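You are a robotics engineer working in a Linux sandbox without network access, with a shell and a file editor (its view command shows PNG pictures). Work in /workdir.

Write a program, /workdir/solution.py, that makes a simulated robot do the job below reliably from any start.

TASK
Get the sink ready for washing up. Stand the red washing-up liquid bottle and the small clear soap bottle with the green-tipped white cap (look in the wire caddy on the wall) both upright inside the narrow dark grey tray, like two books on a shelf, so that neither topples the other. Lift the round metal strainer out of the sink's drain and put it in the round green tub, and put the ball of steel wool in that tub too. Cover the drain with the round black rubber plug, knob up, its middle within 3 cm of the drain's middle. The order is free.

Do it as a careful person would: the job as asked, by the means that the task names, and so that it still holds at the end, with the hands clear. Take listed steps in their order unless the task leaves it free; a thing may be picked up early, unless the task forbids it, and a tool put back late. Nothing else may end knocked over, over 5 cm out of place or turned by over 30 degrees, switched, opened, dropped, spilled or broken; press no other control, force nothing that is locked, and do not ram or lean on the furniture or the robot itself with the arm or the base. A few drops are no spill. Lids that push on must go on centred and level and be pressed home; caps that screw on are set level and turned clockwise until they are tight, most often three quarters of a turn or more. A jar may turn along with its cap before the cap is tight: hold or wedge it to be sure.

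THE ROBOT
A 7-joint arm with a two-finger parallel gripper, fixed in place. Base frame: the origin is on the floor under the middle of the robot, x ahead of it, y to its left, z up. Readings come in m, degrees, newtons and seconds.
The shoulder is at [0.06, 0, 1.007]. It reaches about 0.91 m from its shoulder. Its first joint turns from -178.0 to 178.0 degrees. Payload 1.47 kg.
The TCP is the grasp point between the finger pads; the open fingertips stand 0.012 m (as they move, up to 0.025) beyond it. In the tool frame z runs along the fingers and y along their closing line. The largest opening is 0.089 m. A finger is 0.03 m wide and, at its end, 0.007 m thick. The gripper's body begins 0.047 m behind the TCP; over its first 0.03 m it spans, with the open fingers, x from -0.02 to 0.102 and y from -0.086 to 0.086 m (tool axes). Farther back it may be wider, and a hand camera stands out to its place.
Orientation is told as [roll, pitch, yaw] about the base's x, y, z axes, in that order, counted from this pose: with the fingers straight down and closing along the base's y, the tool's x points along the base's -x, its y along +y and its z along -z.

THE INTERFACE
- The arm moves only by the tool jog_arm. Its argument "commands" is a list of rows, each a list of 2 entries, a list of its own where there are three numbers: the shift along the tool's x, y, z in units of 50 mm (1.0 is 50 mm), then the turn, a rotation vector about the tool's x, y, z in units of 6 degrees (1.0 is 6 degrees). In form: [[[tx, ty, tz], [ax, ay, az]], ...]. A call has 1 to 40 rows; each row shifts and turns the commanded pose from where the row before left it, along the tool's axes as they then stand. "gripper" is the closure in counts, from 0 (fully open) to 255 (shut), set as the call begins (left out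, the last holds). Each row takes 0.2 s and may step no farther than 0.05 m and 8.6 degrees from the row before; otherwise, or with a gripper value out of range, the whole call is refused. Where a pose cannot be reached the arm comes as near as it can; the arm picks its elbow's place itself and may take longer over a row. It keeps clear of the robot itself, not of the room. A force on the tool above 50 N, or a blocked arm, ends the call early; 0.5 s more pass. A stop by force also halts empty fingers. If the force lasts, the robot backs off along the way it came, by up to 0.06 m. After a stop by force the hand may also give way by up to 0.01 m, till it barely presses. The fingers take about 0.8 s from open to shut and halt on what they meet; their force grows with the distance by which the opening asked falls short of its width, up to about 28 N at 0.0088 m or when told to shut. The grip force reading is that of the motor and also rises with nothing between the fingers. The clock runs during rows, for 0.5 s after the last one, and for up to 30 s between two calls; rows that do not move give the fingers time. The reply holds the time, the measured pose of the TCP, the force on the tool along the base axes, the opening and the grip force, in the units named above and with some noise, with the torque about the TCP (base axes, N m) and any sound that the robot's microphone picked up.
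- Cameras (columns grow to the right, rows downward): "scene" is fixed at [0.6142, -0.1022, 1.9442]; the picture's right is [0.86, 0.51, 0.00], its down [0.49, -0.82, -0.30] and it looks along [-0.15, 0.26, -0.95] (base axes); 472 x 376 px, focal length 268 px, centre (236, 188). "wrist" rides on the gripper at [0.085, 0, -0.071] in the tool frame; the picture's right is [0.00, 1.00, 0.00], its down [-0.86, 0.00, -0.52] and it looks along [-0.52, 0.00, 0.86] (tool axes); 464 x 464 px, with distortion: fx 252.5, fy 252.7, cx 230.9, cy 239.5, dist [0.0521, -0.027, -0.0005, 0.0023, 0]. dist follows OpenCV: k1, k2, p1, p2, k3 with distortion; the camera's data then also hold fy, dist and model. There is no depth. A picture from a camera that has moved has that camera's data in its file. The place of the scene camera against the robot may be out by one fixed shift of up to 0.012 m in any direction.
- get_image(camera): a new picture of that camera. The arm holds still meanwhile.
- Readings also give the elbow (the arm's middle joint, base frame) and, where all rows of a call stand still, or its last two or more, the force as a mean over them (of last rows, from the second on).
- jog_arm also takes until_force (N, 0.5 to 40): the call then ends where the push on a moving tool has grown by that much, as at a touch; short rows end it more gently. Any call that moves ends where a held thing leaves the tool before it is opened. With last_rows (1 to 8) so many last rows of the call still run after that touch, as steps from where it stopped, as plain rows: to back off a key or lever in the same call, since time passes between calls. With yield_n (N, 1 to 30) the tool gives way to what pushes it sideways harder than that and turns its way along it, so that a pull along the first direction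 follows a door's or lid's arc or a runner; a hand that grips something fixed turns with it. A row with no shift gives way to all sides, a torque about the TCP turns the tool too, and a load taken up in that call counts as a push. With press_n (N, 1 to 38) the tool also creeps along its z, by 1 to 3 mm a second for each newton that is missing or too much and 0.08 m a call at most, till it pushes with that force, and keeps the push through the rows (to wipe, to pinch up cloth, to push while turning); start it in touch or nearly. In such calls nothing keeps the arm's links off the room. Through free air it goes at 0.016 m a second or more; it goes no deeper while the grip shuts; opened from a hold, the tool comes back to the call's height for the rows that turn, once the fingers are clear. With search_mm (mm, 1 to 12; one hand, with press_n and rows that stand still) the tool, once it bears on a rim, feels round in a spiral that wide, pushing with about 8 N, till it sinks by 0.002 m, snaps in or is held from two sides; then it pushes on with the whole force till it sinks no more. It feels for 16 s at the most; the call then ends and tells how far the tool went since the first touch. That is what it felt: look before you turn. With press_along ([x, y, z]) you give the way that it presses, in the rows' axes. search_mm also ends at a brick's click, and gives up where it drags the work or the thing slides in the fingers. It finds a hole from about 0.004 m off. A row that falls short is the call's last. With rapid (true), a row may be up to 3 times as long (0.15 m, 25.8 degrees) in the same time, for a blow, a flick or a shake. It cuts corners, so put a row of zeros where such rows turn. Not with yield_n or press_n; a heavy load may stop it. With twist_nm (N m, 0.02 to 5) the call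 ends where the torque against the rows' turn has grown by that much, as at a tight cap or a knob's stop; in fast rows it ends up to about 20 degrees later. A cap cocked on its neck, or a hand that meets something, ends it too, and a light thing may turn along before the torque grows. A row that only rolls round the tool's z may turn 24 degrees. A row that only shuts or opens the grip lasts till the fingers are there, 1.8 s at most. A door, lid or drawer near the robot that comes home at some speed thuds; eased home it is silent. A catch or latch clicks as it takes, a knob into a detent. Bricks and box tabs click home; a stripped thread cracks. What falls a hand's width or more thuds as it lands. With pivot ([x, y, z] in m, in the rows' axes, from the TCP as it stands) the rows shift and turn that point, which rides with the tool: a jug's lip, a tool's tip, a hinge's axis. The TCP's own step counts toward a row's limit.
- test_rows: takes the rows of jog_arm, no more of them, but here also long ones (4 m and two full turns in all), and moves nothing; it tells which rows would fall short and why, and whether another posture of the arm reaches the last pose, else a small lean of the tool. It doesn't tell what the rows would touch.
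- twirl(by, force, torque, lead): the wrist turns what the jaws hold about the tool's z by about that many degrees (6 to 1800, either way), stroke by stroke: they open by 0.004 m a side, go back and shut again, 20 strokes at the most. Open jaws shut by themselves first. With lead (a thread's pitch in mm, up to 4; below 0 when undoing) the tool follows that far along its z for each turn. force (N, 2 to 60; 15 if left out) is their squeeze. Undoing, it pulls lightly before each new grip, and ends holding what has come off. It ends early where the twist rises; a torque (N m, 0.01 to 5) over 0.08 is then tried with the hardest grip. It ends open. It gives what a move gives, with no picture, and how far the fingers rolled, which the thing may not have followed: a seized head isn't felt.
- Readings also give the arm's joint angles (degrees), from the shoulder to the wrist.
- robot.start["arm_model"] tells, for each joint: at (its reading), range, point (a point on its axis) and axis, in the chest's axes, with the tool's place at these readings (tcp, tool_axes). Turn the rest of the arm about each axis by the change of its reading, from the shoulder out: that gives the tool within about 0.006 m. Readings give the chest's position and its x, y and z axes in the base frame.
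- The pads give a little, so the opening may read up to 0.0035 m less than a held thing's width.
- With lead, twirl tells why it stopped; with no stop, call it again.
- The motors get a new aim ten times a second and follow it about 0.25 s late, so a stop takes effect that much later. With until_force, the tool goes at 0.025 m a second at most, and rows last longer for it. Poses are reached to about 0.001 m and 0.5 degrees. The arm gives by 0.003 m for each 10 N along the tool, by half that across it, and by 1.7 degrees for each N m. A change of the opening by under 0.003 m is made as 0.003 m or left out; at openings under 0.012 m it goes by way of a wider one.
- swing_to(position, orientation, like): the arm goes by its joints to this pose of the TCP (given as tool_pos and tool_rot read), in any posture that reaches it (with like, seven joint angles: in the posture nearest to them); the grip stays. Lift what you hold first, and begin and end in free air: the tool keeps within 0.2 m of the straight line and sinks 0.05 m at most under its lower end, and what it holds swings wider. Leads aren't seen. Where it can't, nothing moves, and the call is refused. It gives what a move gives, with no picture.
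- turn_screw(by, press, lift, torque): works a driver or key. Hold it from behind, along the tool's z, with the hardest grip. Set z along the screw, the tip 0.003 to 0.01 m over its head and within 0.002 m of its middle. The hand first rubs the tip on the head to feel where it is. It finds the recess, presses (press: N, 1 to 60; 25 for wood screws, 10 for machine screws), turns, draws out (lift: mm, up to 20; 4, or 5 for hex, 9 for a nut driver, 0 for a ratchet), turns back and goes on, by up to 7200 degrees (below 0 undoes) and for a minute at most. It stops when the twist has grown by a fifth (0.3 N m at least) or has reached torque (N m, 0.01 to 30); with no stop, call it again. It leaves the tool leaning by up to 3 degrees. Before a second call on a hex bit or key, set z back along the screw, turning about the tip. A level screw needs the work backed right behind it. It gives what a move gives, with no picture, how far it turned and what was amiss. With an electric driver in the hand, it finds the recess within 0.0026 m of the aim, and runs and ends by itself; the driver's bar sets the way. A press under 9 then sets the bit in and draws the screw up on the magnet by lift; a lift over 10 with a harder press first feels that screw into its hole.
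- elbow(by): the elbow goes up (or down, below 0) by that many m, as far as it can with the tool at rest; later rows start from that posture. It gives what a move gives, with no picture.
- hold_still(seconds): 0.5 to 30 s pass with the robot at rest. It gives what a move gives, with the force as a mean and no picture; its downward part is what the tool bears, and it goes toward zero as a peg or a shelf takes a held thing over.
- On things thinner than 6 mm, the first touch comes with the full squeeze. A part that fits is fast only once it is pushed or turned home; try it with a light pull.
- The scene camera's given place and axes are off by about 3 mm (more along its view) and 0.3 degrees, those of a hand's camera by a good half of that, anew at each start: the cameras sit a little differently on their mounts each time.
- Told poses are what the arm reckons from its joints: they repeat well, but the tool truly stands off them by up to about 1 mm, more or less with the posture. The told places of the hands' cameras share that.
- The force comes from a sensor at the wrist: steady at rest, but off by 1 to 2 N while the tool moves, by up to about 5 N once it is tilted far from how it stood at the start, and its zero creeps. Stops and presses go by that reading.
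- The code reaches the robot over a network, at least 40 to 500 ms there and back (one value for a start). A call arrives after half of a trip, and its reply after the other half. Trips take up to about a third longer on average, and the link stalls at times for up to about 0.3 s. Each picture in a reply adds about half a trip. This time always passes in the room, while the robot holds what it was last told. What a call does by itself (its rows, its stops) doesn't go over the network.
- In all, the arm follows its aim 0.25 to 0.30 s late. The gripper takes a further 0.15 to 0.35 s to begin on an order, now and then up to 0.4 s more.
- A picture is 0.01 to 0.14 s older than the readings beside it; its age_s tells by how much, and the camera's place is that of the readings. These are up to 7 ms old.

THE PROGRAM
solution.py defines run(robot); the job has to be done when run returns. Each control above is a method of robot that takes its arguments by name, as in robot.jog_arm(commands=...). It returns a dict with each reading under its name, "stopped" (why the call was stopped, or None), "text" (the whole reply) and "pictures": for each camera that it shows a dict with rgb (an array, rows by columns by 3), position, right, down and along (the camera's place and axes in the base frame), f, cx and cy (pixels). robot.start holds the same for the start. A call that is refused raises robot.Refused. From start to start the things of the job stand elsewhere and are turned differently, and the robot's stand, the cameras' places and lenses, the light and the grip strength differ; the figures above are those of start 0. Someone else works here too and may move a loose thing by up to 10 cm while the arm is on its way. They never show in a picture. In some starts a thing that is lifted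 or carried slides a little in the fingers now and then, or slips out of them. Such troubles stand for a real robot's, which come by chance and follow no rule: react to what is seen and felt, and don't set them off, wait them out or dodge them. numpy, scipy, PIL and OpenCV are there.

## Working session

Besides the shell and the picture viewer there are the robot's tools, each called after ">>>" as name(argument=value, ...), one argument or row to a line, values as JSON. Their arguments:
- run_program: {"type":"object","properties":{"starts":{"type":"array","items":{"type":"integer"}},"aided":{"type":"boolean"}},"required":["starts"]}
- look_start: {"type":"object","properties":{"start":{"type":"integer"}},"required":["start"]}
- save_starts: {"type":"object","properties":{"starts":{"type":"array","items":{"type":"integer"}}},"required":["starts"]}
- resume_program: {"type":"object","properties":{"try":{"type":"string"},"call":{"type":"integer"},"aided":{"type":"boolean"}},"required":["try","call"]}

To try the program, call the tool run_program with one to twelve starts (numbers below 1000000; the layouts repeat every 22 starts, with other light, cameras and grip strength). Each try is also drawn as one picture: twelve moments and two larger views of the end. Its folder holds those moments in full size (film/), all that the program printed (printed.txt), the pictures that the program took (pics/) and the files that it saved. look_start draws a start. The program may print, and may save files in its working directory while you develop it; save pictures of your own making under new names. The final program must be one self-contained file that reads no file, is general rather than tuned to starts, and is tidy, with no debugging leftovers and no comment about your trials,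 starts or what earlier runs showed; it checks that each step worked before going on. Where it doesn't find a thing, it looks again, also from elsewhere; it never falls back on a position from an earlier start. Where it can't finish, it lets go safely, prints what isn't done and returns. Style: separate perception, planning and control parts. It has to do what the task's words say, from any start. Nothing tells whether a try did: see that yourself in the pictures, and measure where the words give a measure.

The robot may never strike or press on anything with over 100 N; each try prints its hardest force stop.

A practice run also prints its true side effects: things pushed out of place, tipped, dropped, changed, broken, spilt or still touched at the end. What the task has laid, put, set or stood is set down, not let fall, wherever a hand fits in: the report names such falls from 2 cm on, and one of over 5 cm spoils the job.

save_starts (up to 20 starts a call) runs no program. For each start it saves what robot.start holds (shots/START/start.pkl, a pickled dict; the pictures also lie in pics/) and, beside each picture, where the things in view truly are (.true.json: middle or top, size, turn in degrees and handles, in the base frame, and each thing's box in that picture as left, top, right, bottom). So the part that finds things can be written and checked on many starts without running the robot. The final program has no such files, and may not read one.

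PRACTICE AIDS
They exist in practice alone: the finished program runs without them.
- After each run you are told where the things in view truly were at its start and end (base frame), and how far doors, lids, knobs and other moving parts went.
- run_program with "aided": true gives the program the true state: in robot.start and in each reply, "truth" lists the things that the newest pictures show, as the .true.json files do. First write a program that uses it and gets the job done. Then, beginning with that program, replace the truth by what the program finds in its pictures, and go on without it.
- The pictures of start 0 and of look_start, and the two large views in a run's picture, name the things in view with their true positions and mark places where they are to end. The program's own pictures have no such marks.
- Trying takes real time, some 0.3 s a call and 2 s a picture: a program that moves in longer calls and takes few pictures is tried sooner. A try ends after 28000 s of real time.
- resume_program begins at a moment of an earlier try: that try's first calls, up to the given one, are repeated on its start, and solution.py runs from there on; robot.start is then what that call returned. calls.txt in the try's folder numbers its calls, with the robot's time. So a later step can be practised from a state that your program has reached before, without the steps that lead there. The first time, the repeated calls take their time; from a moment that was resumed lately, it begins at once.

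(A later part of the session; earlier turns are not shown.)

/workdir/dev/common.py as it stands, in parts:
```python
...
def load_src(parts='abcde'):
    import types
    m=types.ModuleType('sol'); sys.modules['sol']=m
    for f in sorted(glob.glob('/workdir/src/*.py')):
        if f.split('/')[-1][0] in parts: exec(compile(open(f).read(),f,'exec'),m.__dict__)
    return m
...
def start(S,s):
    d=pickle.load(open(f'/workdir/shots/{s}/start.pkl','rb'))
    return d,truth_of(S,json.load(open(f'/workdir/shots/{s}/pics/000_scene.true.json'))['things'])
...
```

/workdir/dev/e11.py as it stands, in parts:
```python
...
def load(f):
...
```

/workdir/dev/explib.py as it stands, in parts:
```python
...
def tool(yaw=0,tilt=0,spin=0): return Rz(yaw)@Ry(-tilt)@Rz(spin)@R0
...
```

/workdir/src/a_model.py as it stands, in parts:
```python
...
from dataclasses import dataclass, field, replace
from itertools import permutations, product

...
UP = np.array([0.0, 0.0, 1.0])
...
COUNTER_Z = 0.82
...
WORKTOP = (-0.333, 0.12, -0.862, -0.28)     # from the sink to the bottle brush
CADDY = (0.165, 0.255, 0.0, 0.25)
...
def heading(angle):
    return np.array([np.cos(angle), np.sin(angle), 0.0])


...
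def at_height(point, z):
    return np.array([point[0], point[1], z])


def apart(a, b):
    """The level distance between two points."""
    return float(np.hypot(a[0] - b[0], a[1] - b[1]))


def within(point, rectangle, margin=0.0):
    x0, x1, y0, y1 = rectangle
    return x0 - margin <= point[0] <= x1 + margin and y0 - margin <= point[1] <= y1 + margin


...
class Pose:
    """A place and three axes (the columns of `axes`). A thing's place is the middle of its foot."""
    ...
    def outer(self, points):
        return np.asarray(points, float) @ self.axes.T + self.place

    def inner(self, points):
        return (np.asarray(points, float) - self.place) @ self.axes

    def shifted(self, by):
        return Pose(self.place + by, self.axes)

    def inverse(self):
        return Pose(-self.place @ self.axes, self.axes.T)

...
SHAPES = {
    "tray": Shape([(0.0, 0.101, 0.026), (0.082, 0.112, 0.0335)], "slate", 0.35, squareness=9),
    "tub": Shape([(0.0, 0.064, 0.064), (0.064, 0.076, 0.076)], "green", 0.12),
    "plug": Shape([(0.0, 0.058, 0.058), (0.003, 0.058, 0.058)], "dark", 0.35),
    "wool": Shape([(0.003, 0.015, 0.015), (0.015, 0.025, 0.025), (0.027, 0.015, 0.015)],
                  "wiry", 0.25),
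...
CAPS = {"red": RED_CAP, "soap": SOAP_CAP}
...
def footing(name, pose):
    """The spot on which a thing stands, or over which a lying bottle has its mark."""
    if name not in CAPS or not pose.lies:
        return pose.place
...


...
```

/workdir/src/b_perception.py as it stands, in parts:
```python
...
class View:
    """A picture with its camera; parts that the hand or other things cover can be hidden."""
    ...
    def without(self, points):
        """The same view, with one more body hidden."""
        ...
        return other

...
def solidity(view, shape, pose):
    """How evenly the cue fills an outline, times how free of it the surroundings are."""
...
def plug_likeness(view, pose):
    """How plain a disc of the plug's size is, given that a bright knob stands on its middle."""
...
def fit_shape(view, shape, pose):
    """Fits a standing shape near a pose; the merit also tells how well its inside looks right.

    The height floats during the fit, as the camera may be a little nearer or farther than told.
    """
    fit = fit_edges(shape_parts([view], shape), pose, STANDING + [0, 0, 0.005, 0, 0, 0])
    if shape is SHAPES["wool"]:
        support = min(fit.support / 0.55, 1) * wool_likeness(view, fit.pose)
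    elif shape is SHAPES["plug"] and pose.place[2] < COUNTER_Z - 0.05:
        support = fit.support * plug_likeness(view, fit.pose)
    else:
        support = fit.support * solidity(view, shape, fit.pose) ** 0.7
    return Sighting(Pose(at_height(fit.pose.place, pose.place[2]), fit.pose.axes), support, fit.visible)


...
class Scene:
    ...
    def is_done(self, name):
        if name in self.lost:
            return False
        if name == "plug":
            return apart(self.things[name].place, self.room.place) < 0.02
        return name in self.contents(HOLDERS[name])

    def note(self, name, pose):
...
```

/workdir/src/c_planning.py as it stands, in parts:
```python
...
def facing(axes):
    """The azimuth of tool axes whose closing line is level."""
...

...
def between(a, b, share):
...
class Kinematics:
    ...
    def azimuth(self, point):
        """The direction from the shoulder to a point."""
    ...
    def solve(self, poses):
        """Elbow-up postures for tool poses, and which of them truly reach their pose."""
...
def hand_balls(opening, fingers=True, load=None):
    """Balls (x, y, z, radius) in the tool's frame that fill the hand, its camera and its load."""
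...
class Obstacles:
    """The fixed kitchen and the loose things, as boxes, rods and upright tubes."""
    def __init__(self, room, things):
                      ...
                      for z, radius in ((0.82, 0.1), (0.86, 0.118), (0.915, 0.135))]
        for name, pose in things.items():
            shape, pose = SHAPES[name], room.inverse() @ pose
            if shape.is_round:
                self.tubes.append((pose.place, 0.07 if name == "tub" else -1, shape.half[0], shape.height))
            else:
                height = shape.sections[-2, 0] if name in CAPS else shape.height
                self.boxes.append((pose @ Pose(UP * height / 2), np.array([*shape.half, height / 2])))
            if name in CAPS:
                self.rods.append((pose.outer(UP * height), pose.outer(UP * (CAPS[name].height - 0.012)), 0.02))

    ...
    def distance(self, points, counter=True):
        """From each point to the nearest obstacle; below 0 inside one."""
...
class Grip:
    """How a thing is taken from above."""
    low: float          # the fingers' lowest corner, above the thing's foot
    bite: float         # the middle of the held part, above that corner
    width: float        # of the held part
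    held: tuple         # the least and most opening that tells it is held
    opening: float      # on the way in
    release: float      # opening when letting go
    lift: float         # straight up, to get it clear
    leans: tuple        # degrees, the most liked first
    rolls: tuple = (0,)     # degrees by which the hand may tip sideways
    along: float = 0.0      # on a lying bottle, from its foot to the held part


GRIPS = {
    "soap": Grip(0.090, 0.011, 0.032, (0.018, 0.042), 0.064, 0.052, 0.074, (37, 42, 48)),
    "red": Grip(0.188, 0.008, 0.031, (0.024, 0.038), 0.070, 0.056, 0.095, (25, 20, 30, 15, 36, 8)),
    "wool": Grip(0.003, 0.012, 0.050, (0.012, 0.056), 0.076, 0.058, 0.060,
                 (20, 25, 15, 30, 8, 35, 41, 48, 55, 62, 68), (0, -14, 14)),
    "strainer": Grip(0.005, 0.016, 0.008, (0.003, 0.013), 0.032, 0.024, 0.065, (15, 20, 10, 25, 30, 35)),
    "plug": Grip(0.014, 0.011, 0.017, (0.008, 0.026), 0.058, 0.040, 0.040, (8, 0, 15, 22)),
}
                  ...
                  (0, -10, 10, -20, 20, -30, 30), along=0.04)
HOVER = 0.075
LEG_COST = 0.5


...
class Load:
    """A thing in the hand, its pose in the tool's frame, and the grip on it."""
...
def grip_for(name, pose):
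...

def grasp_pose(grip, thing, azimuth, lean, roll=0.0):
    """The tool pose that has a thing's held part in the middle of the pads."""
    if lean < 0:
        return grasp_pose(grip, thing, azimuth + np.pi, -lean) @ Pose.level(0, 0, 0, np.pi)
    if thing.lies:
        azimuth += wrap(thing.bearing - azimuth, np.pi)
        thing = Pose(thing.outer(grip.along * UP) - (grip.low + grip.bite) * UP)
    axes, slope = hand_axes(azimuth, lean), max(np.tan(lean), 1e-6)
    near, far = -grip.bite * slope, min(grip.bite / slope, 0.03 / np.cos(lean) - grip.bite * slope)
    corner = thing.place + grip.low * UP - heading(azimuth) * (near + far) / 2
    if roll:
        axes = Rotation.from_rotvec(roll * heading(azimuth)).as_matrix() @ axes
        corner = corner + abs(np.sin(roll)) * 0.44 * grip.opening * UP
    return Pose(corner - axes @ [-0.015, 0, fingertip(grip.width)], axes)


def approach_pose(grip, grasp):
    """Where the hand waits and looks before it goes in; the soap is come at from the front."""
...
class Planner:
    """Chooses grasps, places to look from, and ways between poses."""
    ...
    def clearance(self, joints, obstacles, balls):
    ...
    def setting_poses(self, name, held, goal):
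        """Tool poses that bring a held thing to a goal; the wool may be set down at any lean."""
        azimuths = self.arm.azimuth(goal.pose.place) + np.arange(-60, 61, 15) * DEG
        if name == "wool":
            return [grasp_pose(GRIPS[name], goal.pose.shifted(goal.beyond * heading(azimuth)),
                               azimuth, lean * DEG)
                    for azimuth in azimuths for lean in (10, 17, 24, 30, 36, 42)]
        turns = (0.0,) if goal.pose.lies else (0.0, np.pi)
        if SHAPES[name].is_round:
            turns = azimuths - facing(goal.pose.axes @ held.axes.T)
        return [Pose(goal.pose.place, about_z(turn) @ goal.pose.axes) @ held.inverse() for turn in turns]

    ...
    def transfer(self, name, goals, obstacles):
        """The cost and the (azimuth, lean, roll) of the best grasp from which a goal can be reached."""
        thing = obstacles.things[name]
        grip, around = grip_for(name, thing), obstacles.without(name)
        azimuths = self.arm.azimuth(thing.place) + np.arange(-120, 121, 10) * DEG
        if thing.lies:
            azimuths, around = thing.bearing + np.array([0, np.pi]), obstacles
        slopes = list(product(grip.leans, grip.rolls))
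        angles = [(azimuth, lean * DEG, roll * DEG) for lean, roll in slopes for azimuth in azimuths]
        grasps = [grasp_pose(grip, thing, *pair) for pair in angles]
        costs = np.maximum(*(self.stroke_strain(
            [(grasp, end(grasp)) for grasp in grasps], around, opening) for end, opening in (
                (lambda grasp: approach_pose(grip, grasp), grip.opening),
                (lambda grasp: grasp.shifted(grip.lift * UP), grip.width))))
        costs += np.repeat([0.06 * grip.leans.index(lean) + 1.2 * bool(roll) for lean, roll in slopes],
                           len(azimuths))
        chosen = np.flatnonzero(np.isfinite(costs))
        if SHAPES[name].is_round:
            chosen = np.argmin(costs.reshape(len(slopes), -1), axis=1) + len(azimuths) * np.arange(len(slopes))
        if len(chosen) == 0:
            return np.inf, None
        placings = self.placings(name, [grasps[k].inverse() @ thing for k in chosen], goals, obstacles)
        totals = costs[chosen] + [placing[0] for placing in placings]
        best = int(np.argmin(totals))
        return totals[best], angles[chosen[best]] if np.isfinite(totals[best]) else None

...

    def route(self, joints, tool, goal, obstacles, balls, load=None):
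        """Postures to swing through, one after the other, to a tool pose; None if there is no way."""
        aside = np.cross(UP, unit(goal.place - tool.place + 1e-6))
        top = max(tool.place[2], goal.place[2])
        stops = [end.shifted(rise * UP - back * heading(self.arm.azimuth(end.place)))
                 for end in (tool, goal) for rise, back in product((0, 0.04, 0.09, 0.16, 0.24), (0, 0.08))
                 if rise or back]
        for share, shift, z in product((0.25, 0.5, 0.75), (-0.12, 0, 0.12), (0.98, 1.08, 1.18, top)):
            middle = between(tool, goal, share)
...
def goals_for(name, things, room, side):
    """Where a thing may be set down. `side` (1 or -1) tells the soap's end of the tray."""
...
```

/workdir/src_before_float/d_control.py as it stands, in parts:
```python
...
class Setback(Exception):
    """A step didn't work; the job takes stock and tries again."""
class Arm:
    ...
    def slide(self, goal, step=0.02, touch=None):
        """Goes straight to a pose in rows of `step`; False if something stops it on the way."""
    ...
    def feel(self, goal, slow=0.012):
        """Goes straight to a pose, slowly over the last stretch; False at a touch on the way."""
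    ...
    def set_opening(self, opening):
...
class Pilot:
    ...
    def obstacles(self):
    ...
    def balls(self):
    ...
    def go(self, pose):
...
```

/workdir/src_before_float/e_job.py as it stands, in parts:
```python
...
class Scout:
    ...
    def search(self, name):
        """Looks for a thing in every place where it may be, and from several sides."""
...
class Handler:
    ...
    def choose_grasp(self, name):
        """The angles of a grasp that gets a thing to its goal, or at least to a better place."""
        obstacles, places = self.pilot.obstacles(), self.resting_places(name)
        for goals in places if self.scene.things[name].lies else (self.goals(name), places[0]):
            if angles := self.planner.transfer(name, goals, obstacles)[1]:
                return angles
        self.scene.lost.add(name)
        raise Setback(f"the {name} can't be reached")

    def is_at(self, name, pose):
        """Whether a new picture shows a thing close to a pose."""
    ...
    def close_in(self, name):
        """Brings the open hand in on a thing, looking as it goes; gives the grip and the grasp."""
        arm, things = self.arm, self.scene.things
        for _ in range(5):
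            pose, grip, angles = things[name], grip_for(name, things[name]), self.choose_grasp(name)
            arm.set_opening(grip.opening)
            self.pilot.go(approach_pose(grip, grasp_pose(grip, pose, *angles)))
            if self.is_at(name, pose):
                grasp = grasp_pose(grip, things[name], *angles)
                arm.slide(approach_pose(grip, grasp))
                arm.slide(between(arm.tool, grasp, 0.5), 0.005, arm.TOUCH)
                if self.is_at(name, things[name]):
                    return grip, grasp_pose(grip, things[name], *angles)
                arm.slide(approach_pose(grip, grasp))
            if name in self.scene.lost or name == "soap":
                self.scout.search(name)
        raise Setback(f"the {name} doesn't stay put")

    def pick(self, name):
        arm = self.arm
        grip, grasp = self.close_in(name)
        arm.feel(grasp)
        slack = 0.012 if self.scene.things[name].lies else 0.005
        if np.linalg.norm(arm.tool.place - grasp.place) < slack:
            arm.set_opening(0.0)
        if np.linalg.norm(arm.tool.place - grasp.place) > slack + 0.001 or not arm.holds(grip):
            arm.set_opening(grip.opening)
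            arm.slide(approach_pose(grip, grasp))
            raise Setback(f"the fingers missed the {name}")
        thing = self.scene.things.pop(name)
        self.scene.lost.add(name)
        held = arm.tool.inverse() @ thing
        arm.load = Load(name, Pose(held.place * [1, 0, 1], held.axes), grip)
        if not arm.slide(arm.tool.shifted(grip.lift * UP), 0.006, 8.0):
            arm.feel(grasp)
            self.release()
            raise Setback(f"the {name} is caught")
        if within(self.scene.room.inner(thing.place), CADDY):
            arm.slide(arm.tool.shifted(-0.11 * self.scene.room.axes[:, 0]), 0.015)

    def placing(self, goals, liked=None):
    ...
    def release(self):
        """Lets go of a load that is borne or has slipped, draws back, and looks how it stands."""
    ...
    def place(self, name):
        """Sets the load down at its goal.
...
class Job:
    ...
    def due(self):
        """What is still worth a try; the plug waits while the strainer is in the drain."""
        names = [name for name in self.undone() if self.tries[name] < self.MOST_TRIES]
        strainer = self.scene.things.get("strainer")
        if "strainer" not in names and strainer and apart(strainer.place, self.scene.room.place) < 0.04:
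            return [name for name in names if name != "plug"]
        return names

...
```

View /workdir/view/a.png

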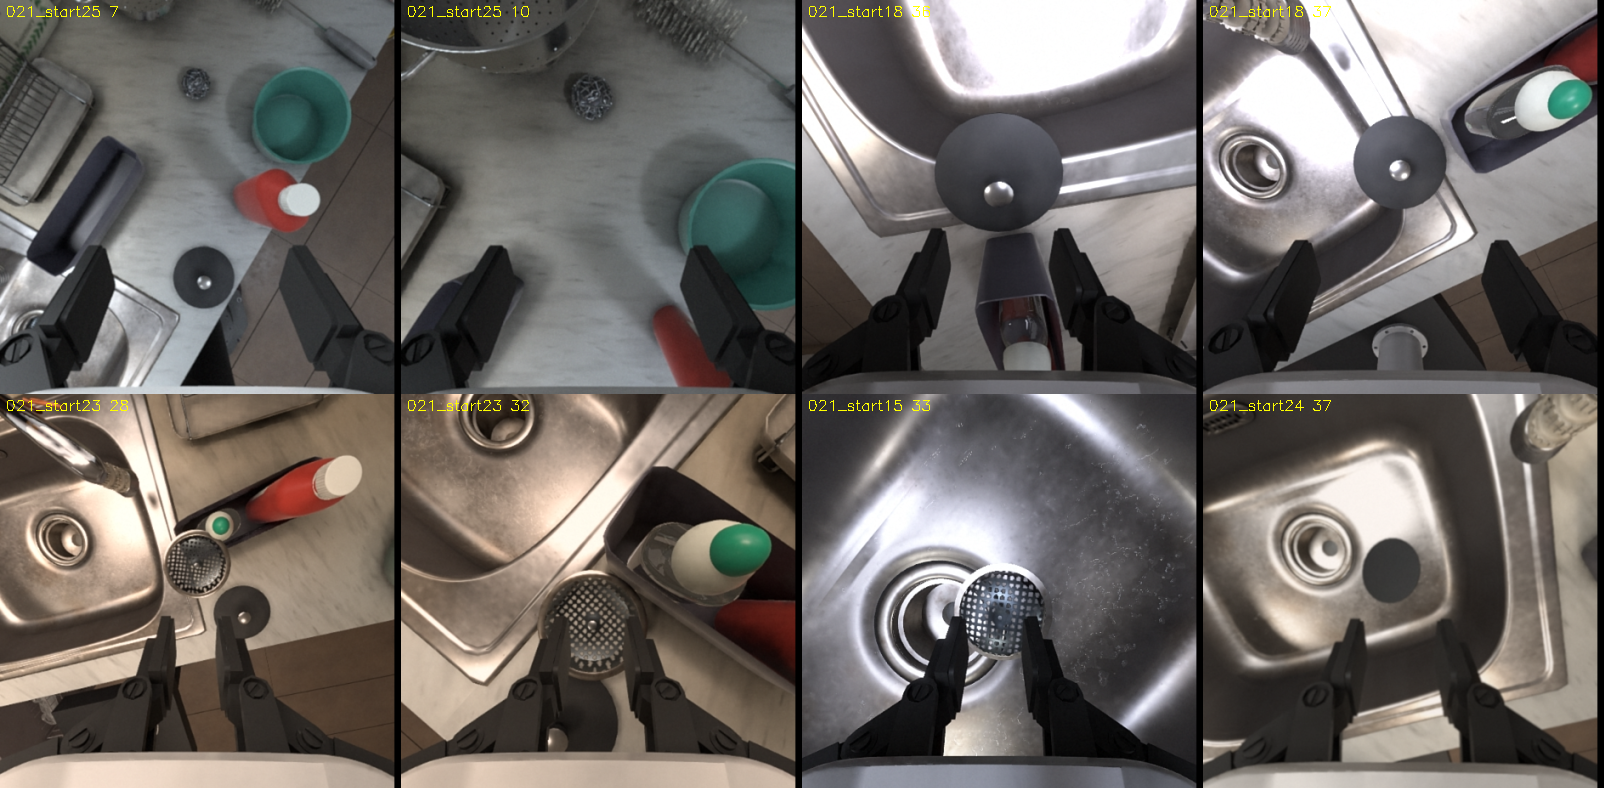

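```bash
cd /workdir; grep -h -E 'TRUTH (wool|plug|tub|red|tray)' runs/*/log.txt | python3 -c "
import sys,re,numpy as np
seen=set()
for l in sys.stdin:
    m=re.search(r'TRUTH (\w+) (\[.*?\]) -> (\[.*?\])',l); a,b=np.array(eval(m.group(2))),np.array(eval(m.group(3)))
    d=b-a
    if np.hypot(*d[:2])>0.02 and abs(d[2])<0.003 and (m.group(1),tuple(b)) not in seen: seen.add((m.group(1),tuple(b))); print(l.split()[0],m.group(1),a[:2],d[:2].round(3),round(np.hypot(*d[:2]),3))
" | sort -k2,2 | head -60; ls dev/*.py; python3 - <<'E'
import sys; sys.path.insert(0,'/workdir/dev')
from common import *
S=load_src('abc')
for s in range(22):
    d,T=start(S,s); room=S.Pose(S.at_height(T['drain'].place,0),T['drain'].axes)
    print(s,room.inner([0.06,0,0])[:2].round(3),round(np.degrees(room.yaw)),'wool',room.inner(T['wool'].place)[:2].round(3),'red',room.inner(T['red'].place)[:2].round(3),'tray',room.inner(T['tray'].place)[:2].round(3),'tub',room.inner(T['tub'].place)[:2].round(3),'d',round(S.apart(T['wool'].place,[0.06,0]),2))
E
```

```text
214.8 plug [ 0.316 -0.446] [0.019 0.062] 0.065
222.4 plug [ 0.514 -0.056] [ 0.052 -0.017] 0.055
222.9 plug [ 0.514 -0.056] [ 0.073 -0.033] 0.08
231.8 plug [ 0.45  -0.369] [-0.036 -0.091] 0.098
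232.7 plug [ 0.265 -0.287] [ 0.021 -0.053] 0.057
237.8 plug [ 0.28  -0.402] [0.058 0.008] 0.059
247.0 plug [ 0.338 -0.39 ] [-0.047 -0.068] 0.083
312.0 plug [ 0.318 -0.225] [-0.021 -0.06 ] 0.064
472.0 plug [ 0.514 -0.056] [ 0.068 -0.018] 0.07
229.6 tub [ 0.294 -0.684] [ 0.001 -0.025] 0.025
36.4 tub [ 0.43 -0.69] [-0.077 -0.005] 0.077
136.5 wool [ 0.454 -0.687] [-0.028  0.082] 0.087
156.8 wool [ 0.5  -0.66] [-0.04   0.048] 0.062
170.3 wool [ 0.476 -0.702] [-0.08  0.06] 0.1
216.7 wool [ 0.416 -0.721] [ 0.015 -0.023] 0.027
217.7 wool [ 0.323 -0.664] [ 0.011 -0.022] 0.025
234.0 wool [ 0.294 -0.587] [ 0.023 -0.014] 0.027
281.2 wool [ 0.5  -0.66] [-0.088 -0.009] 0.088
36.8 wool [ 0.476 -0.702] [ 0.049 -0.07 ] 0.085
39.5 wool [ 0.55 -0.61] [-0.087  0.03 ] 0.092
39.9 wool [ 0.745 -0.024] [0.002 0.053] 0.053
45.8 wool [ 0.454 -0.687] [0.047 0.046] 0.066
48.3 wool [ 0.476 -0.702] [-0.036  0.07 ] 0.079
527.7 wool [ 0.5  -0.66] [-0.029 -0.043] 0.052
83.4 wool [ 0.55 -0.61] [ 0.031 -0.073] 0.079
dev/cam.py
dev/common.py
dev/dbg1.py
dev/e1.py
dev/e10.py
dev/e11.py
dev/e12.py
dev/e13.py
dev/e14.py
dev/e15.py
dev/e16.py
dev/e17.py
dev/e18.py
dev/e19.py
dev/e2.py
dev/e3.py
dev/e4.py
dev/e5.py
dev/e6.py
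dev/e7.py
dev/e8.py
dev/e9.py
dev/explib.py
dev/hook.py
dev/kin.py
dev/mc.py
dev/mc2.py
dev/mc3.py
dev/mc4.py
dev/mont.py
dev/mp.py
dev/mv.py
dev/mv2.py
dev/t1.py
dev/t10.py
dev/t2.py
dev/t3.py
dev/t4.py
dev/t5.py
dev/t6.py
dev/t7.py
dev/t8.py
dev/t9.py
dev/tab.py
dev/tab2.py
dev/x_drop.py
dev/x_soap.py
0 [-0.555 -0.09 ] 45 wool [-0.047 -0.657] red [-0.287 -0.581] tray [-0.102 -0.468] tub [-0.18  -0.722] d 0.76
1 [-0.537 -0.047] 0 wool [-0.047 -0.657] red [-0.239 -0.552] tray [-0.061 -0.425] tub [-0.213 -0.732] d 0.78
2 [-0.487  0.003] 0 wool [-0.047 -0.657] red [-0.19  -0.568] tray [-0.072 -0.446] tub [-0.23  -0.719] d 0.79
3 [-0.487  0.003] 0 wool [-0.071 -0.699] red [-0.267 -0.566] tray [-0.037 -0.42 ] tub [-0.256 -0.718] d 0.82
4 [-0.537 -0.047] 0 wool [-0.047 -0.657] red [-0.268 -0.534] tray [-0.019 -0.429] tub [-0.167 -0.737] d 0.78
5 [-0.487 -0.097] 0 wool [-0.093 -0.784] red [-0.258 -0.572] tray [-0.045 -0.529] tub [-0.255 -0.718] d 0.79
6 [-0.487  0.003] 0 wool [-0.047 -0.657] red [-0.249 -0.535] tray [-0.016 -0.486] tub [-0.192 -0.751] d 0.79
7 [-0.487 -0.047] 0 wool [-0.064 -0.662] red [-0.266 -0.568] tray [-0.038 -0.486] tub [-0.239 -0.746] d 0.75
8 [-0.555 -0.24 ] 45 wool [-0.088 -0.741] red [-0.283 -0.581] tray [-0.077 -0.477] tub [-0.246 -0.744] d 0.69
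9 [-0.487 -0.147] 0 wool [-0.047 -0.657] red [-0.286 -0.55 ] tray [-0.025 -0.471] tub [-0.218 -0.77 ] d 0.67
10 [-0.487 -0.147] 0 wool [-0.055 -0.766] red [-0.255 -0.57 ] tray [-0.02  -0.465] tub [-0.257 -0.723] d 0.75
11 [-0.487 -0.097] 0 wool [-0.047 -0.657] red [-0.199 -0.589] tray [-0.068 -0.484] tub [-0.167 -0.737] d 0.71
12 [-0.487 -0.047] 0 wool [-0.047 -0.657] red [-0.251 -0.528] tray [-0.062 -0.453] tub [-0.193 -0.745] d 0.75
13 [-0.487 -0.097] 0 wool [-0.089 -0.726] red [-0.274 -0.586] tray [-0.076 -0.464] tub [-0.23  -0.751] d 0.74
14 [-0.487 -0.047] 0 wool [-0.083 -0.692] red [-0.187 -0.534] tray [-0.061 -0.483] tub [-0.268 -0.72 ] d 0.76
15 [-0.587 -0.047] 0 wool [-0.047 -0.657] red [-0.282 -0.566] tray [-0.039 -0.447] tub [-0.196 -0.748] d 0.81
16 [-0.487  0.003] 0 wool [-0.065 -0.668] red [-0.264 -0.531] tray [-0.091 -0.458] tub [-0.253 -0.681] d 0.79
17 [-0.537 -0.047] 0 wool [-0.047 -0.657] red [-0.214 -0.591] tray [-0.077 -0.477] tub [-0.26  -0.751] d 0.78
18 [-0.487 -0.047] 0 wool [-0.047 -0.657] red [-0.29  -0.586] tray [-0.125 -0.445] tub [-0.202 -0.773] d 0.75
19 [-0.487  0.003] 0 wool [-0.047 -0.657] red [-0.287 -0.535] tray [-0.04  -0.407] tub [-0.178 -0.727] d 0.79
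20 [-0.487 -0.097] 0 wool [-0.047 -0.657] red [-0.223 -0.593] tray [-0.064 -0.448] tub [-0.225 -0.739] d 0.71
21 [-0.587 -0.047] 0 wool [-0.047 -0.657] red [-0.27  -0.558] tray [-0.017 -0.463] tub [-0.235 -0.757] d 0.81
```

```bash
cd /workdir; cat > dev/mw.py <<'E'
import sys; sys.path.insert(0,'/workdir/dev')
from common import *
from multiprocessing import Pool
S=load_src('abc')
def setup(s):
    d,T=start(S,s); room=S.Pose(S.at_height(T['drain'].place,0),T['drain'].axes)
    turn=S.Rotation.from_euler("xyz",d["tool_rot"],degrees=True).as_matrix(); tool=S.Pose(np.array(d["tool_pos"],float),turn@np.diag([-1.,1,-1]))
    w=S.View(d['pictures']['wrist']); P=S.Planner(d,tool.inverse()@S.Pose(w.eye,w.axes))
    T={k:v for k,v in T.items() if k!='drain'}
    return P,room,T
def job(s):
    P,room,T=setup(s); rng=np.random.default_rng(s); out=[]
    done=dict(T); done['soap']=S.goals_for('soap',done,room,1)[0].pose; done['red']=S.goals_for('red',done,room,1)[0].pose
    free=S.Obstacles(room,T).without('wool')
    while len(out)<int(sys.argv[1]):
        p=T['wool'].place+rng.uniform(0.05,0.1)*S.heading(rng.uniform(0,6.283))
        if free.distance(p[None]+0.015*S.UP,counter=False)[0]<0.032: continue
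        ok=0
        for k,things in enumerate((T,done)):
            things=dict(things,wool=S.Pose(p))
            c,a=P.transfer('wool',S.goals_for('wool',things,room,1),S.Obstacles(room,things))
            if a: ok=k+1; break
        out.append((s,*room.inner(p)[:2],ok,S.apart(p,[0.06,0]),c))
    return out
if __name__=='__main__':
    with Pool(2) as Q: R=np.array(sum(Q.map(job,range(22)),[]))
    np.save('/workdir/dev/mw.npy',R); print(len(R),np.bincount(R[:,3].astype(int)))
    for r in R[R[:,3]==0]: print(r[:5].round(3),'col %.3f'%S.apart(r[1:3],S.COLANDER))
E
time OMP_NUM_THREADS=1 python3 dev/mw.py 20
```

```text
440 [ 10 389  41]
[ 0.     0.038 -0.695  0.     0.848] col 0.142
[ 3.    -0.035 -0.775  0.     0.9  ] col 0.149
[ 6.     0.042 -0.672  0.     0.857] col 0.161
[11.     0.038 -0.635  0.     0.752] col 0.196
[16.    -0.008 -0.742  0.     0.886] col 0.138
[16.    -0.038 -0.747  0.     0.874] col 0.162
[21.     0.025 -0.612  0.     0.833] col 0.223
[21.     0.007 -0.611  0.     0.819] col 0.231
[21.     0.034 -0.651  0.     0.866] col 0.183
[21.     0.029 -0.617  0.     0.839] col 0.216
real	4m31.460s
user	8m21.844s
sys	0m10.110s
```

```bash
cd /workdir; cat > dev/mw2.py <<'E'
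import sys; sys.path.insert(0,'/workdir/dev')
from mw import *
from itertools import product
R=np.load('/workdir/dev/mw.npy'); cases=[(3,-0.022,-0.769)]+[tuple(r[:3]) for r in R[R[:,3]==0]]
DEG=S.DEG
for s,x,y in cases:
    P,room,T=setup(int(s)); T['soap']=S.goals_for('soap',T,room,1)[0].pose; T['red']=S.goals_for('red',T,room,1)[0].pose
    w=S.Pose(room.outer([x,y,0.82])); ob=S.Obstacles(room,T).without('wool'); g=S.GRIPS['wool']; line='%d %.3f %.3f:'%(s,x,y)
    for short in (0,0.01,0.018):
        A=list(product(P.arm.azimuth(w.place)+np.arange(-90,91,10)*DEG,np.array([25,35,41,48,55,62,68,75])*DEG,np.array([0,-14,14,-28,28])*DEG))
        G=[S.grasp_pose(g,w.shifted(-short*S.heading(a[0])),*a) for a in A]
        res=[]
        for poses in (G,[q.shifted(0.075*S.UP) for q in G],[q.shifted(0.015*S.UP-0.06*q.axes[:,2]) for q in G]):
            j,ok=P.arm.solve(poses); gap=P.clearance(j,ob,S.hand_balls(g.opening,fingers=False)); res.append(np.where(ok,gap,-1))
        for both in (np.minimum(res[0],res[1]),np.minimum(res[0],res[2])):
            k=np.argmax(both); line+=' | %.0f (az %.0f l %.0f r %.0f)'%(both[k]*1000,np.degrees(A[k][0]-P.arm.azimuth(w.place)),np.degrees(A[k][1]),np.degrees(A[k][2]))
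    print(line)
E
time OMP_NUM_THREADS=1 python3 dev/mw2.py
```

```text
3 -0.022 -0.769: | -1000 (az -90 l 25 r 0) | -1000 (az -90 l 25 r 0) | 21 (az 0 l 55 r 14) | 21 (az 0 l 55 r 14) | 27 (az 0 l 55 r 14) | 24 (az 0 l 55 r 14)
0 0.038 -0.695: | -5 (az 50 l 62 r -14) | -5 (az 50 l 62 r -14) | -1 (az 40 l 55 r 0) | -1 (az 40 l 55 r 0) | 2 (az 50 l 55 r -14) | 2 (az 50 l 55 r -14)
3 -0.035 -0.775: | -1000 (az -90 l 25 r 0) | -1000 (az -90 l 25 r 0) | 27 (az 0 l 55 r 14) | 20 (az 0 l 55 r 14) | 28 (az 0 l 55 r 14) | 28 (az 0 l 48 r 14)
6 0.042 -0.672: | 1 (az 20 l 62 r 28) | 1 (az 20 l 62 r 28) | 3 (az 20 l 55 r 28) | 3 (az 20 l 55 r 28) | 5 (az 10 l 48 r 28) | 3 (az 10 l 48 r 28)
11 0.038 -0.635: | 3 (az 30 l 55 r 28) | 3 (az 30 l 55 r 28) | 2 (az -90 l 25 r 28) | 0 (az 30 l 48 r 28) | 6 (az 30 l 48 r 28) | 6 (az 30 l 48 r 28)
16 -0.008 -0.742: | -4 (az 40 l 68 r -28) | -4 (az 40 l 68 r -28) | 6 (az 50 l 55 r -28) | 6 (az 50 l 55 r -28) | 10 (az 50 l 55 r -28) | 10 (az 50 l 55 r -28)
16 -0.038 -0.747: | 8 (az 50 l 55 r -28) | 8 (az 50 l 55 r -28) | 14 (az 40 l 48 r -14) | 14 (az 40 l 48 r -14) | 24 (az 0 l 41 r 28) | 23 (az 60 l 41 r -28)
21 0.025 -0.612: | 5 (az 0 l 35 r 28) | 7 (az -10 l 25 r 28) | 4 (az -10 l 25 r 28) | 1 (az 10 l 35 r 28) | 0 (az 30 l 55 r 28) | 1 (az 20 l 41 r 28)
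21 0.007 -0.611: | 8 (az -10 l 25 r 28) | 7 (az -10 l 25 r 28) | 3 (az 20 l 41 r 28) | 6 (az 30 l 48 r 28) | 9 (az 60 l 68 r -14) | 9 (az 60 l 68 r -14)
21 0.034 -0.651: | 12 (az 0 l 48 r 28) | 12 (az 0 l 48 r 28) | 11 (az 10 l 48 r 28) | 11 (az 10 l 48 r 28) | 14 (az 0 l 41 r 28) | 14 (az 0 l 41 r 28)
21 0.029 -0.617: | 9 (az 0 l 35 r 28) | 6 (az 10 l 41 r 28) | 5 (az 20 l 48 r 28) | 5 (az -10 l 25 r 28) | 4 (az -10 l 25 r 28) | 2 (az 10 l 35 r 28)
real	0m19.325s
user	0m18.865s
sys	0m0.400s
```

```bash
cd /workdir; python3 - <<'E'
def sub(p,*pairs):
    s=open(p).read()
    for a,b in pairs:
        assert s.count(a)==1,(p,a,s.count(a)); s=s.replace(a,b)
    open(p,'w').write(s)
sub('src/c_planning.py',
('''    rolls: tuple = (0,)     # degrees by which the hand may tip sideways
    along: float = 0.0      # on a lying bottle, from its foot to the held part
''','''    knacks: tuple = ((0, 0),)   # in a tight spot: degrees to tip sideways, and how far to stop short
    along: float = 0.0          # on a lying bottle, from its foot to the held part
'''),
('''                 (20, 25, 15, 30, 8, 35, 41, 48, 55, 62, 68), (0, -14, 14)),
''','''                 (20, 25, 15, 30, 8, 35, 41, 48, 55, 62, 68),
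                 (*product((0, -14, 14), (0, 0.012)), (-21, 0.008), (21, 0.008))),
'''),
('''def grasp_pose(grip, thing, azimuth, lean, roll=0.0):''','''def grasp_pose(grip, thing, azimuth, lean, roll=0.0, short=0.0):'''),
('''heading(azimuth) * (near + far) / 2
''','''heading(azimuth) * ((near + far) / 2 + short)
'''),
('''            return [grasp_pose(GRIPS[name], goal.pose.shifted(goal.beyond * heading(azimuth)),
                               azimuth, lean * DEG)
                    for azimuth in azimuths for lean in (10, 17, 24, 30, 36, 42)]
''','''            middle = held.outer(GRIPS[name].low * UP + GRIPS[name].bite * UP)
            tools = [grasp_pose(GRIPS[name], goal.pose, azimuth, lean * DEG)
                     for azimuth in azimuths for lean in (10, 17, 24, 30, 36, 42)]
            return [tool.shifted(at_height(goal.pose.place - tool.outer(middle), 0)
                                 + goal.beyond * heading(facing(tool.axes))) for tool in tools]
'''),
('''"""The cost and the (azimuth, lean, roll) of the best grasp from which a goal can be reached."""''',
 '''"""The cost and the (azimuth, lean, roll, short) of the best grasp from which a goal can be reached."""'''),
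('''        slopes = list(product(grip.leans, grip.rolls))
        angles = [(azimuth, lean * DEG, roll * DEG) for lean, roll in slopes for azimuth in azimuths]
        grasps = [grasp_pose(grip, thing, *pair) for pair in angles]
''','''        slopes = [(lean, *knack) for lean in grip.leans for knack in grip.knacks]
        ways = [(azimuth, lean * DEG, roll * DEG, short) for lean, roll, short in slopes for azimuth in azimuths]
        grasps = [grasp_pose(grip, thing, *way) for way in ways]
'''),
('''        costs += np.repeat([0.06 * grip.leans.index(lean) + 1.2 * bool(roll) for lean, roll in slopes],
                           len(azimuths))
''','''        costs += np.repeat([0.06 * grip.leans.index(lean) + abs(roll) / 12 + 200 * short
                            for lean, roll, short in slopes], len(azimuths))
'''),
('''        return totals[best], angles[chosen[best]] if''','''        return totals[best], ways[chosen[best]] if'''),
('''            if name in CAPS:
                self.rods.append(''','''            if name == "plug":
                self.tubes.append((pose.place, -1, 0.02, 0.031))        # its knob
            if name in CAPS:
                self.rods.append('''),
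('''    def route(self, joints''','''    def inland(self, tool, rise, obstacles, balls):
        """Where a load can be drawn, low over the counter and back from its edge, to be raised by `rise`."""
        room = obstacles.room
        ends = [tool.shifted(far * heading(room.yaw + turn * DEG))
                for far in (0.04, 0.07, 0.1, 0.13, 0.16) for turn in (-40, -20, 0, 20, 40)]
        joints, reached = self.arm.solve([pose for end in ends for pose in (
            *(between(tool, end, share) for share in np.linspace(0.125, 1, 8)), end.shifted(rise * UP))])
        free = (reached & (self.clearance(joints, obstacles, balls) > 0.02)).reshape(len(ends), -1).all(axis=1)
        return min([tool, *compress(ends, free)], key=lambda end: (
            apart(end.place, tool.place) + 4 * max(WORKTOP[0] + 0.19 - room.inner(end.place)[0], 0)))

    def route(self, joints'''),
('''HOVER = 0.075
''','''HOVER = 0.075
SKIM = 0.03         # height at which a bottle is drawn back from the counter's edge
'''))
sub('src/a_model.py',('from itertools import permutations, product','from itertools import compress, permutations, product'))
sub('src/b_perception.py',
('''    elif shape is SHAPES["plug"] and pose.place[2] < COUNTER_Z - 0.05:
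        support = fit.support * plug_likeness(view, fit.pose)
    else:
''','''    elif shape is SHAPES["plug"]:
        stands_out = solidity(view, shape, fit.pose) ** 0.7 if pose.place[2] > COUNTER_Z - 0.05 else 0.0
        support = fit.support * max(stands_out, plug_likeness(view, fit.pose))
    else:
'''))
sub('src/e_job.py',
('''        """The angles of a grasp that gets a thing to its goal, or at least to a better place."""''',
 '''        """The way to grasp a thing that gets it to its goal, or at least to a better place."""'''),
('''            if angles := self.planner.transfer(name, goals, obstacles)[1]:
                return angles
''','''            if way := self.planner.transfer(name, goals, obstacles)[1]:
                return way
'''),
('''        """Brings the open hand in on a thing, looking as it goes; gives the grip and the grasp."""
        arm, things = self.arm, self.scene.things
        for _ in range(5):
            pose, grip, angles = things[name], grip_for(name, things[name]), self.choose_grasp(name)
            arm.set_opening(grip.opening)
            self.pilot.go(approach_pose(grip, grasp_pose(grip, pose, *angles)))
            if self.is_at(name, pose):
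                grasp = grasp_pose(grip, things[name], *angles)
                arm.slide(approach_pose(grip, grasp))
                arm.slide(between(arm.tool, grasp, 0.5), 0.005, arm.TOUCH)
                if self.is_at(name, things[name]):
                    return grip, grasp_pose(grip, things[name], *angles)
                arm.slide(approach_pose(grip, grasp))
            if name in self.scene.lost or name == "soap":
                self.scout.search(name)
''','''        """Brings the open hand in on a thing, looking as it goes; gives the grip and the grasp.

        A thing that shows badly from close by is trusted once a search finds it in the same place again.
        """
        arm, things, trusted = self.arm, self.scene.things, False
        for _ in range(5):
            pose, grip, way = things[name], grip_for(name, things[name]), self.choose_grasp(name)
            arm.set_opening(grip.opening)
            self.pilot.go(approach_pose(grip, grasp_pose(grip, pose, *way)))
            if trusted or self.is_at(name, pose):
                grasp = grasp_pose(grip, things[name], *way)
                arm.slide(approach_pose(grip, grasp))
                arm.slide(between(arm.tool, grasp, 0.5), 0.005, arm.TOUCH)
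                if trusted or self.is_at(name, things[name]):
                    return grip, grasp_pose(grip, things[name], *way)
                arm.slide(approach_pose(grip, grasp))
            if name in self.scene.lost or name == "soap":
                self.scout.search(name)
                trusted = apart(footing(name, pose), footing(name, things[name])) < 0.005
'''),
('''        if not arm.slide(arm.tool.shifted(grip.lift * UP), 0.006, 8.0):
            arm.feel(grasp)
            self.release()
            raise Setback(f"the {name} is caught")
        if within(self.scene.room.inner(thing.place), CADDY):
            arm.slide(arm.tool.shifted(-0.11 * self.scene.room.axes[:, 0]), 0.015)
''','''        self.lift(thing)

    def lift(self, thing):
        """Gets the load clear of where it stood. A bottle isn't raised high at the counter's edge."""
        arm, load, grasp = self.arm, self.arm.load, self.arm.tool
        skims = load.name in CAPS and not thing.lies and np.isclose(thing.place[2], COUNTER_Z)
        if not arm.slide(grasp.shifted((SKIM if skims else load.grip.lift) * UP), 0.006, 8.0):
            arm.feel(grasp)
            self.release()
            raise Setback(f"the {load.name} is caught")
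        if skims:
            rise = load.grip.lift - SKIM
            arm.slide(self.planner.inland(arm.tool, rise, self.pilot.obstacles(), self.pilot.balls()), 0.015)
            arm.slide(arm.tool.shifted(rise * UP), 0.015)
        elif within(self.scene.room.inner(thing.place), CADDY):
            arm.slide(arm.tool.shifted(-0.11 * self.scene.room.axes[:, 0]), 0.015)
'''),
('''        """What is still worth a try; the plug waits while the strainer is in the drain."""''',
 '''        """What is still worth a try; the plug waits while the strainer is in its way."""'''),
('''self.scene.room.place) < 0.04:''','''self.scene.room.place) < 0.1:'''))
E
cat > dev/mw3.py <<'E'
import sys; sys.path.insert(0,'/workdir/dev')
from mw import *
R=np.load('/workdir/dev/mw.npy'); cases=[(3,-0.022,-0.769)]+[tuple(r[:3]) for r in R[R[:,3]==0]]
for s,x,y in cases:
    P,room,T=setup(int(s)); T['soap']=S.goals_for('soap',T,room,1)[0].pose; T['red']=S.goals_for('red',T,room,1)[0].pose
    T['wool']=S.Pose(room.outer([x,y,0.82])); t=time.time()
    c,a=P.transfer('wool',S.goals_for('wool',T,room,1),S.Obstacles(room,T)); print(s,round(x,3),round(y,3),round(c,1),a and (np.degrees(a[:3]).round(),a[3]),round(time.time()-t,1))
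for s in range(22):
    P,room,T=setup(s); T['soap']=S.goals_for('soap',T,room,1)[0].pose; T['wool']=S.goals_for('wool',T,room,1)[0].pose
    ob=S.Obstacles(room,T); c,a=P.transfer('red',S.goals_for('red',T,room,1),ob); g=S.GRIPS['red']
    if not a: print(s,'none'); continue
    tool=S.grasp_pose(g,T['red'],*a); load=S.Load('red',tool.inverse()@T['red'],g)
    e=P.inland(tool.shifted(0.03*S.UP),0.065,ob.without('red'),S.hand_balls(0.03,load=load))
    print(s,room.inner(tool.place)[:2].round(2),'->',room.inner(e.place)[:2].round(2),end=' | ')
E
OMP_NUM_THREADS=1 python3 dev/mw3.py
```

```text
3 -0.022 -0.769 7.0 (array([-59.,  62.,   0.]), 0.012) 2.5
0.0 0.038 -0.695 inf None 2.4
3.0 -0.035 -0.775 6.0 (array([-60.,  62.,   0.]), 0.012) 2.4
6.0 0.042 -0.672 inf None 2.5
11.0 0.038 -0.635 7.8 (array([-26.,  41.,  21.]), 0.008) 2.5
16.0 -0.008 -0.742 9.5 (array([-17.,  62., -21.]), 0.008) 2.5
16.0 -0.038 -0.747 7.6 (array([-19.,  48., -14.]), 0.012) 2.4
21.0 0.025 -0.612 inf None 2.4
21.0 0.007 -0.611 9.9 (array([ 27.,  55., -21.]), 0.008) 2.4
21.0 0.034 -0.651 8.2 (array([-44.,  41.,  21.]), 0.008) 2.4
21.0 0.029 -0.617 inf None 2.3
0 [-0.29 -0.58] -> [-0.21 -0.51] | 1 [-0.24 -0.55] -> [-0.14 -0.55] | 2 [-0.19 -0.56] -> [-0.13 -0.59] | 3 [-0.27 -0.56] -> [-0.14 -0.56] | 4 [-0.27 -0.53] -> [-0.14 -0.53] | 5 [-0.26 -0.57] -> [-0.14 -0.62] | 6 [-0.25 -0.53] -> [-0.15 -0.53] | 7 [-0.27 -0.56] -> [-0.14 -0.56] | 8 [-0.28 -0.58] -> [-0.13 -0.63] | 9 [-0.29 -0.55] -> [-0.13 -0.55] | 10 [-0.25 -0.57] -> [-0.12 -0.57] | 11 [-0.2  -0.59] -> [-0.15 -0.54] | 12 [-0.25 -0.53] -> [-0.13 -0.57] | 13 [-0.27 -0.58] -> [-0.14 -0.58] | 14 [-0.19 -0.53] -> [-0.16 -0.5 ] | 15 [-0.28 -0.56] -> [-0.13 -0.62] | 16 [-0.26 -0.53] -> [-0.19 -0.53] | 17 [-0.21 -0.59] -> [-0.16 -0.63] | 18 [-0.29 -0.58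] -> [-0.14 -0.64] | 19 [-0.29 -0.53] -> [-0.14 -0.59] | 20 [-0.22 -0.59] -> [-0.13 -0.62] | 21 [-0.27 -0.55] -> [-0.14 -0.55] | 
```

```bash
cd /workdir; python3 - <<'E'
def sub(p,*pairs):
    s=open(p).read()
    for a,b in pairs:
        assert s.count(a)==1,(p,a,s.count(a)); s=s.replace(a,b)
    open(p,'w').write(s)
sub('src/c_planning.py',
('''    knacks: tuple = ((0, 0),)   # in a tight spot: degrees to tip sideways, and how far to stop short
    along: float = 0.0          # on a lying bottle, from its foot to the held part
''','''    knacks: tuple = ()  # for tight spots: degrees to tip the hand sideways, and how far to stop short
    along: float = 0.0  # on a lying bottle, from its foot to the held part
'''),
('''(*product((0, -14, 14), (0, 0.012)), (-21, 0.008), (21, 0.008))),''','''((-14, 0), (14, 0), (0, 0.012), (-14, 0.012), (14, 0.012), (-21, 0.008), (21, 0.008))),'''),
('''from which a goal can be reached."""
        thing = obstacles.things[name]
''','''from which a goal can be reached."""
        options = [self.best_grasp(name, goals, obstacles, [(0, 0)])]
        if options[0][0] > 3 and (knacks := grip_for(name, obstacles.things[name]).knacks):
            options.append(self.best_grasp(name, goals, obstacles, knacks))
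        return min(options, key=lambda option: option[0])

    def best_grasp(self, name, goals, obstacles, knacks):
        thing = obstacles.things[name]
'''),
('for knack in grip.knacks]','for knack in knacks]'))
E
echo "{18:('plug',3,0.5),23:('strainer',3,0.97)}" > dev/drop_plan.txt; ./build.sh dev dev/x_drop.py; cat dev/sum.sh
```

```text
#!/bin/bash
for d in /workdir/runs/$1*; do echo "== $(basename $d)"; grep "SETBACK\|TRUTH\|EXC\|Error\|END\|REFUSED\|FREED\|lost\|lowered False\|left the\|thud\|searched [^s]\|searched str" $d/log.txt | grep -v "lost: set()" | awk '{k=$0; sub(/^ *[0-9.]+ /,"",k); sub(/SETBACK in [a-z_]+/,"S",k); if(k!=p)print; p=k}' | cut -c1-${2:-130} | head -${3:-14}; done
```

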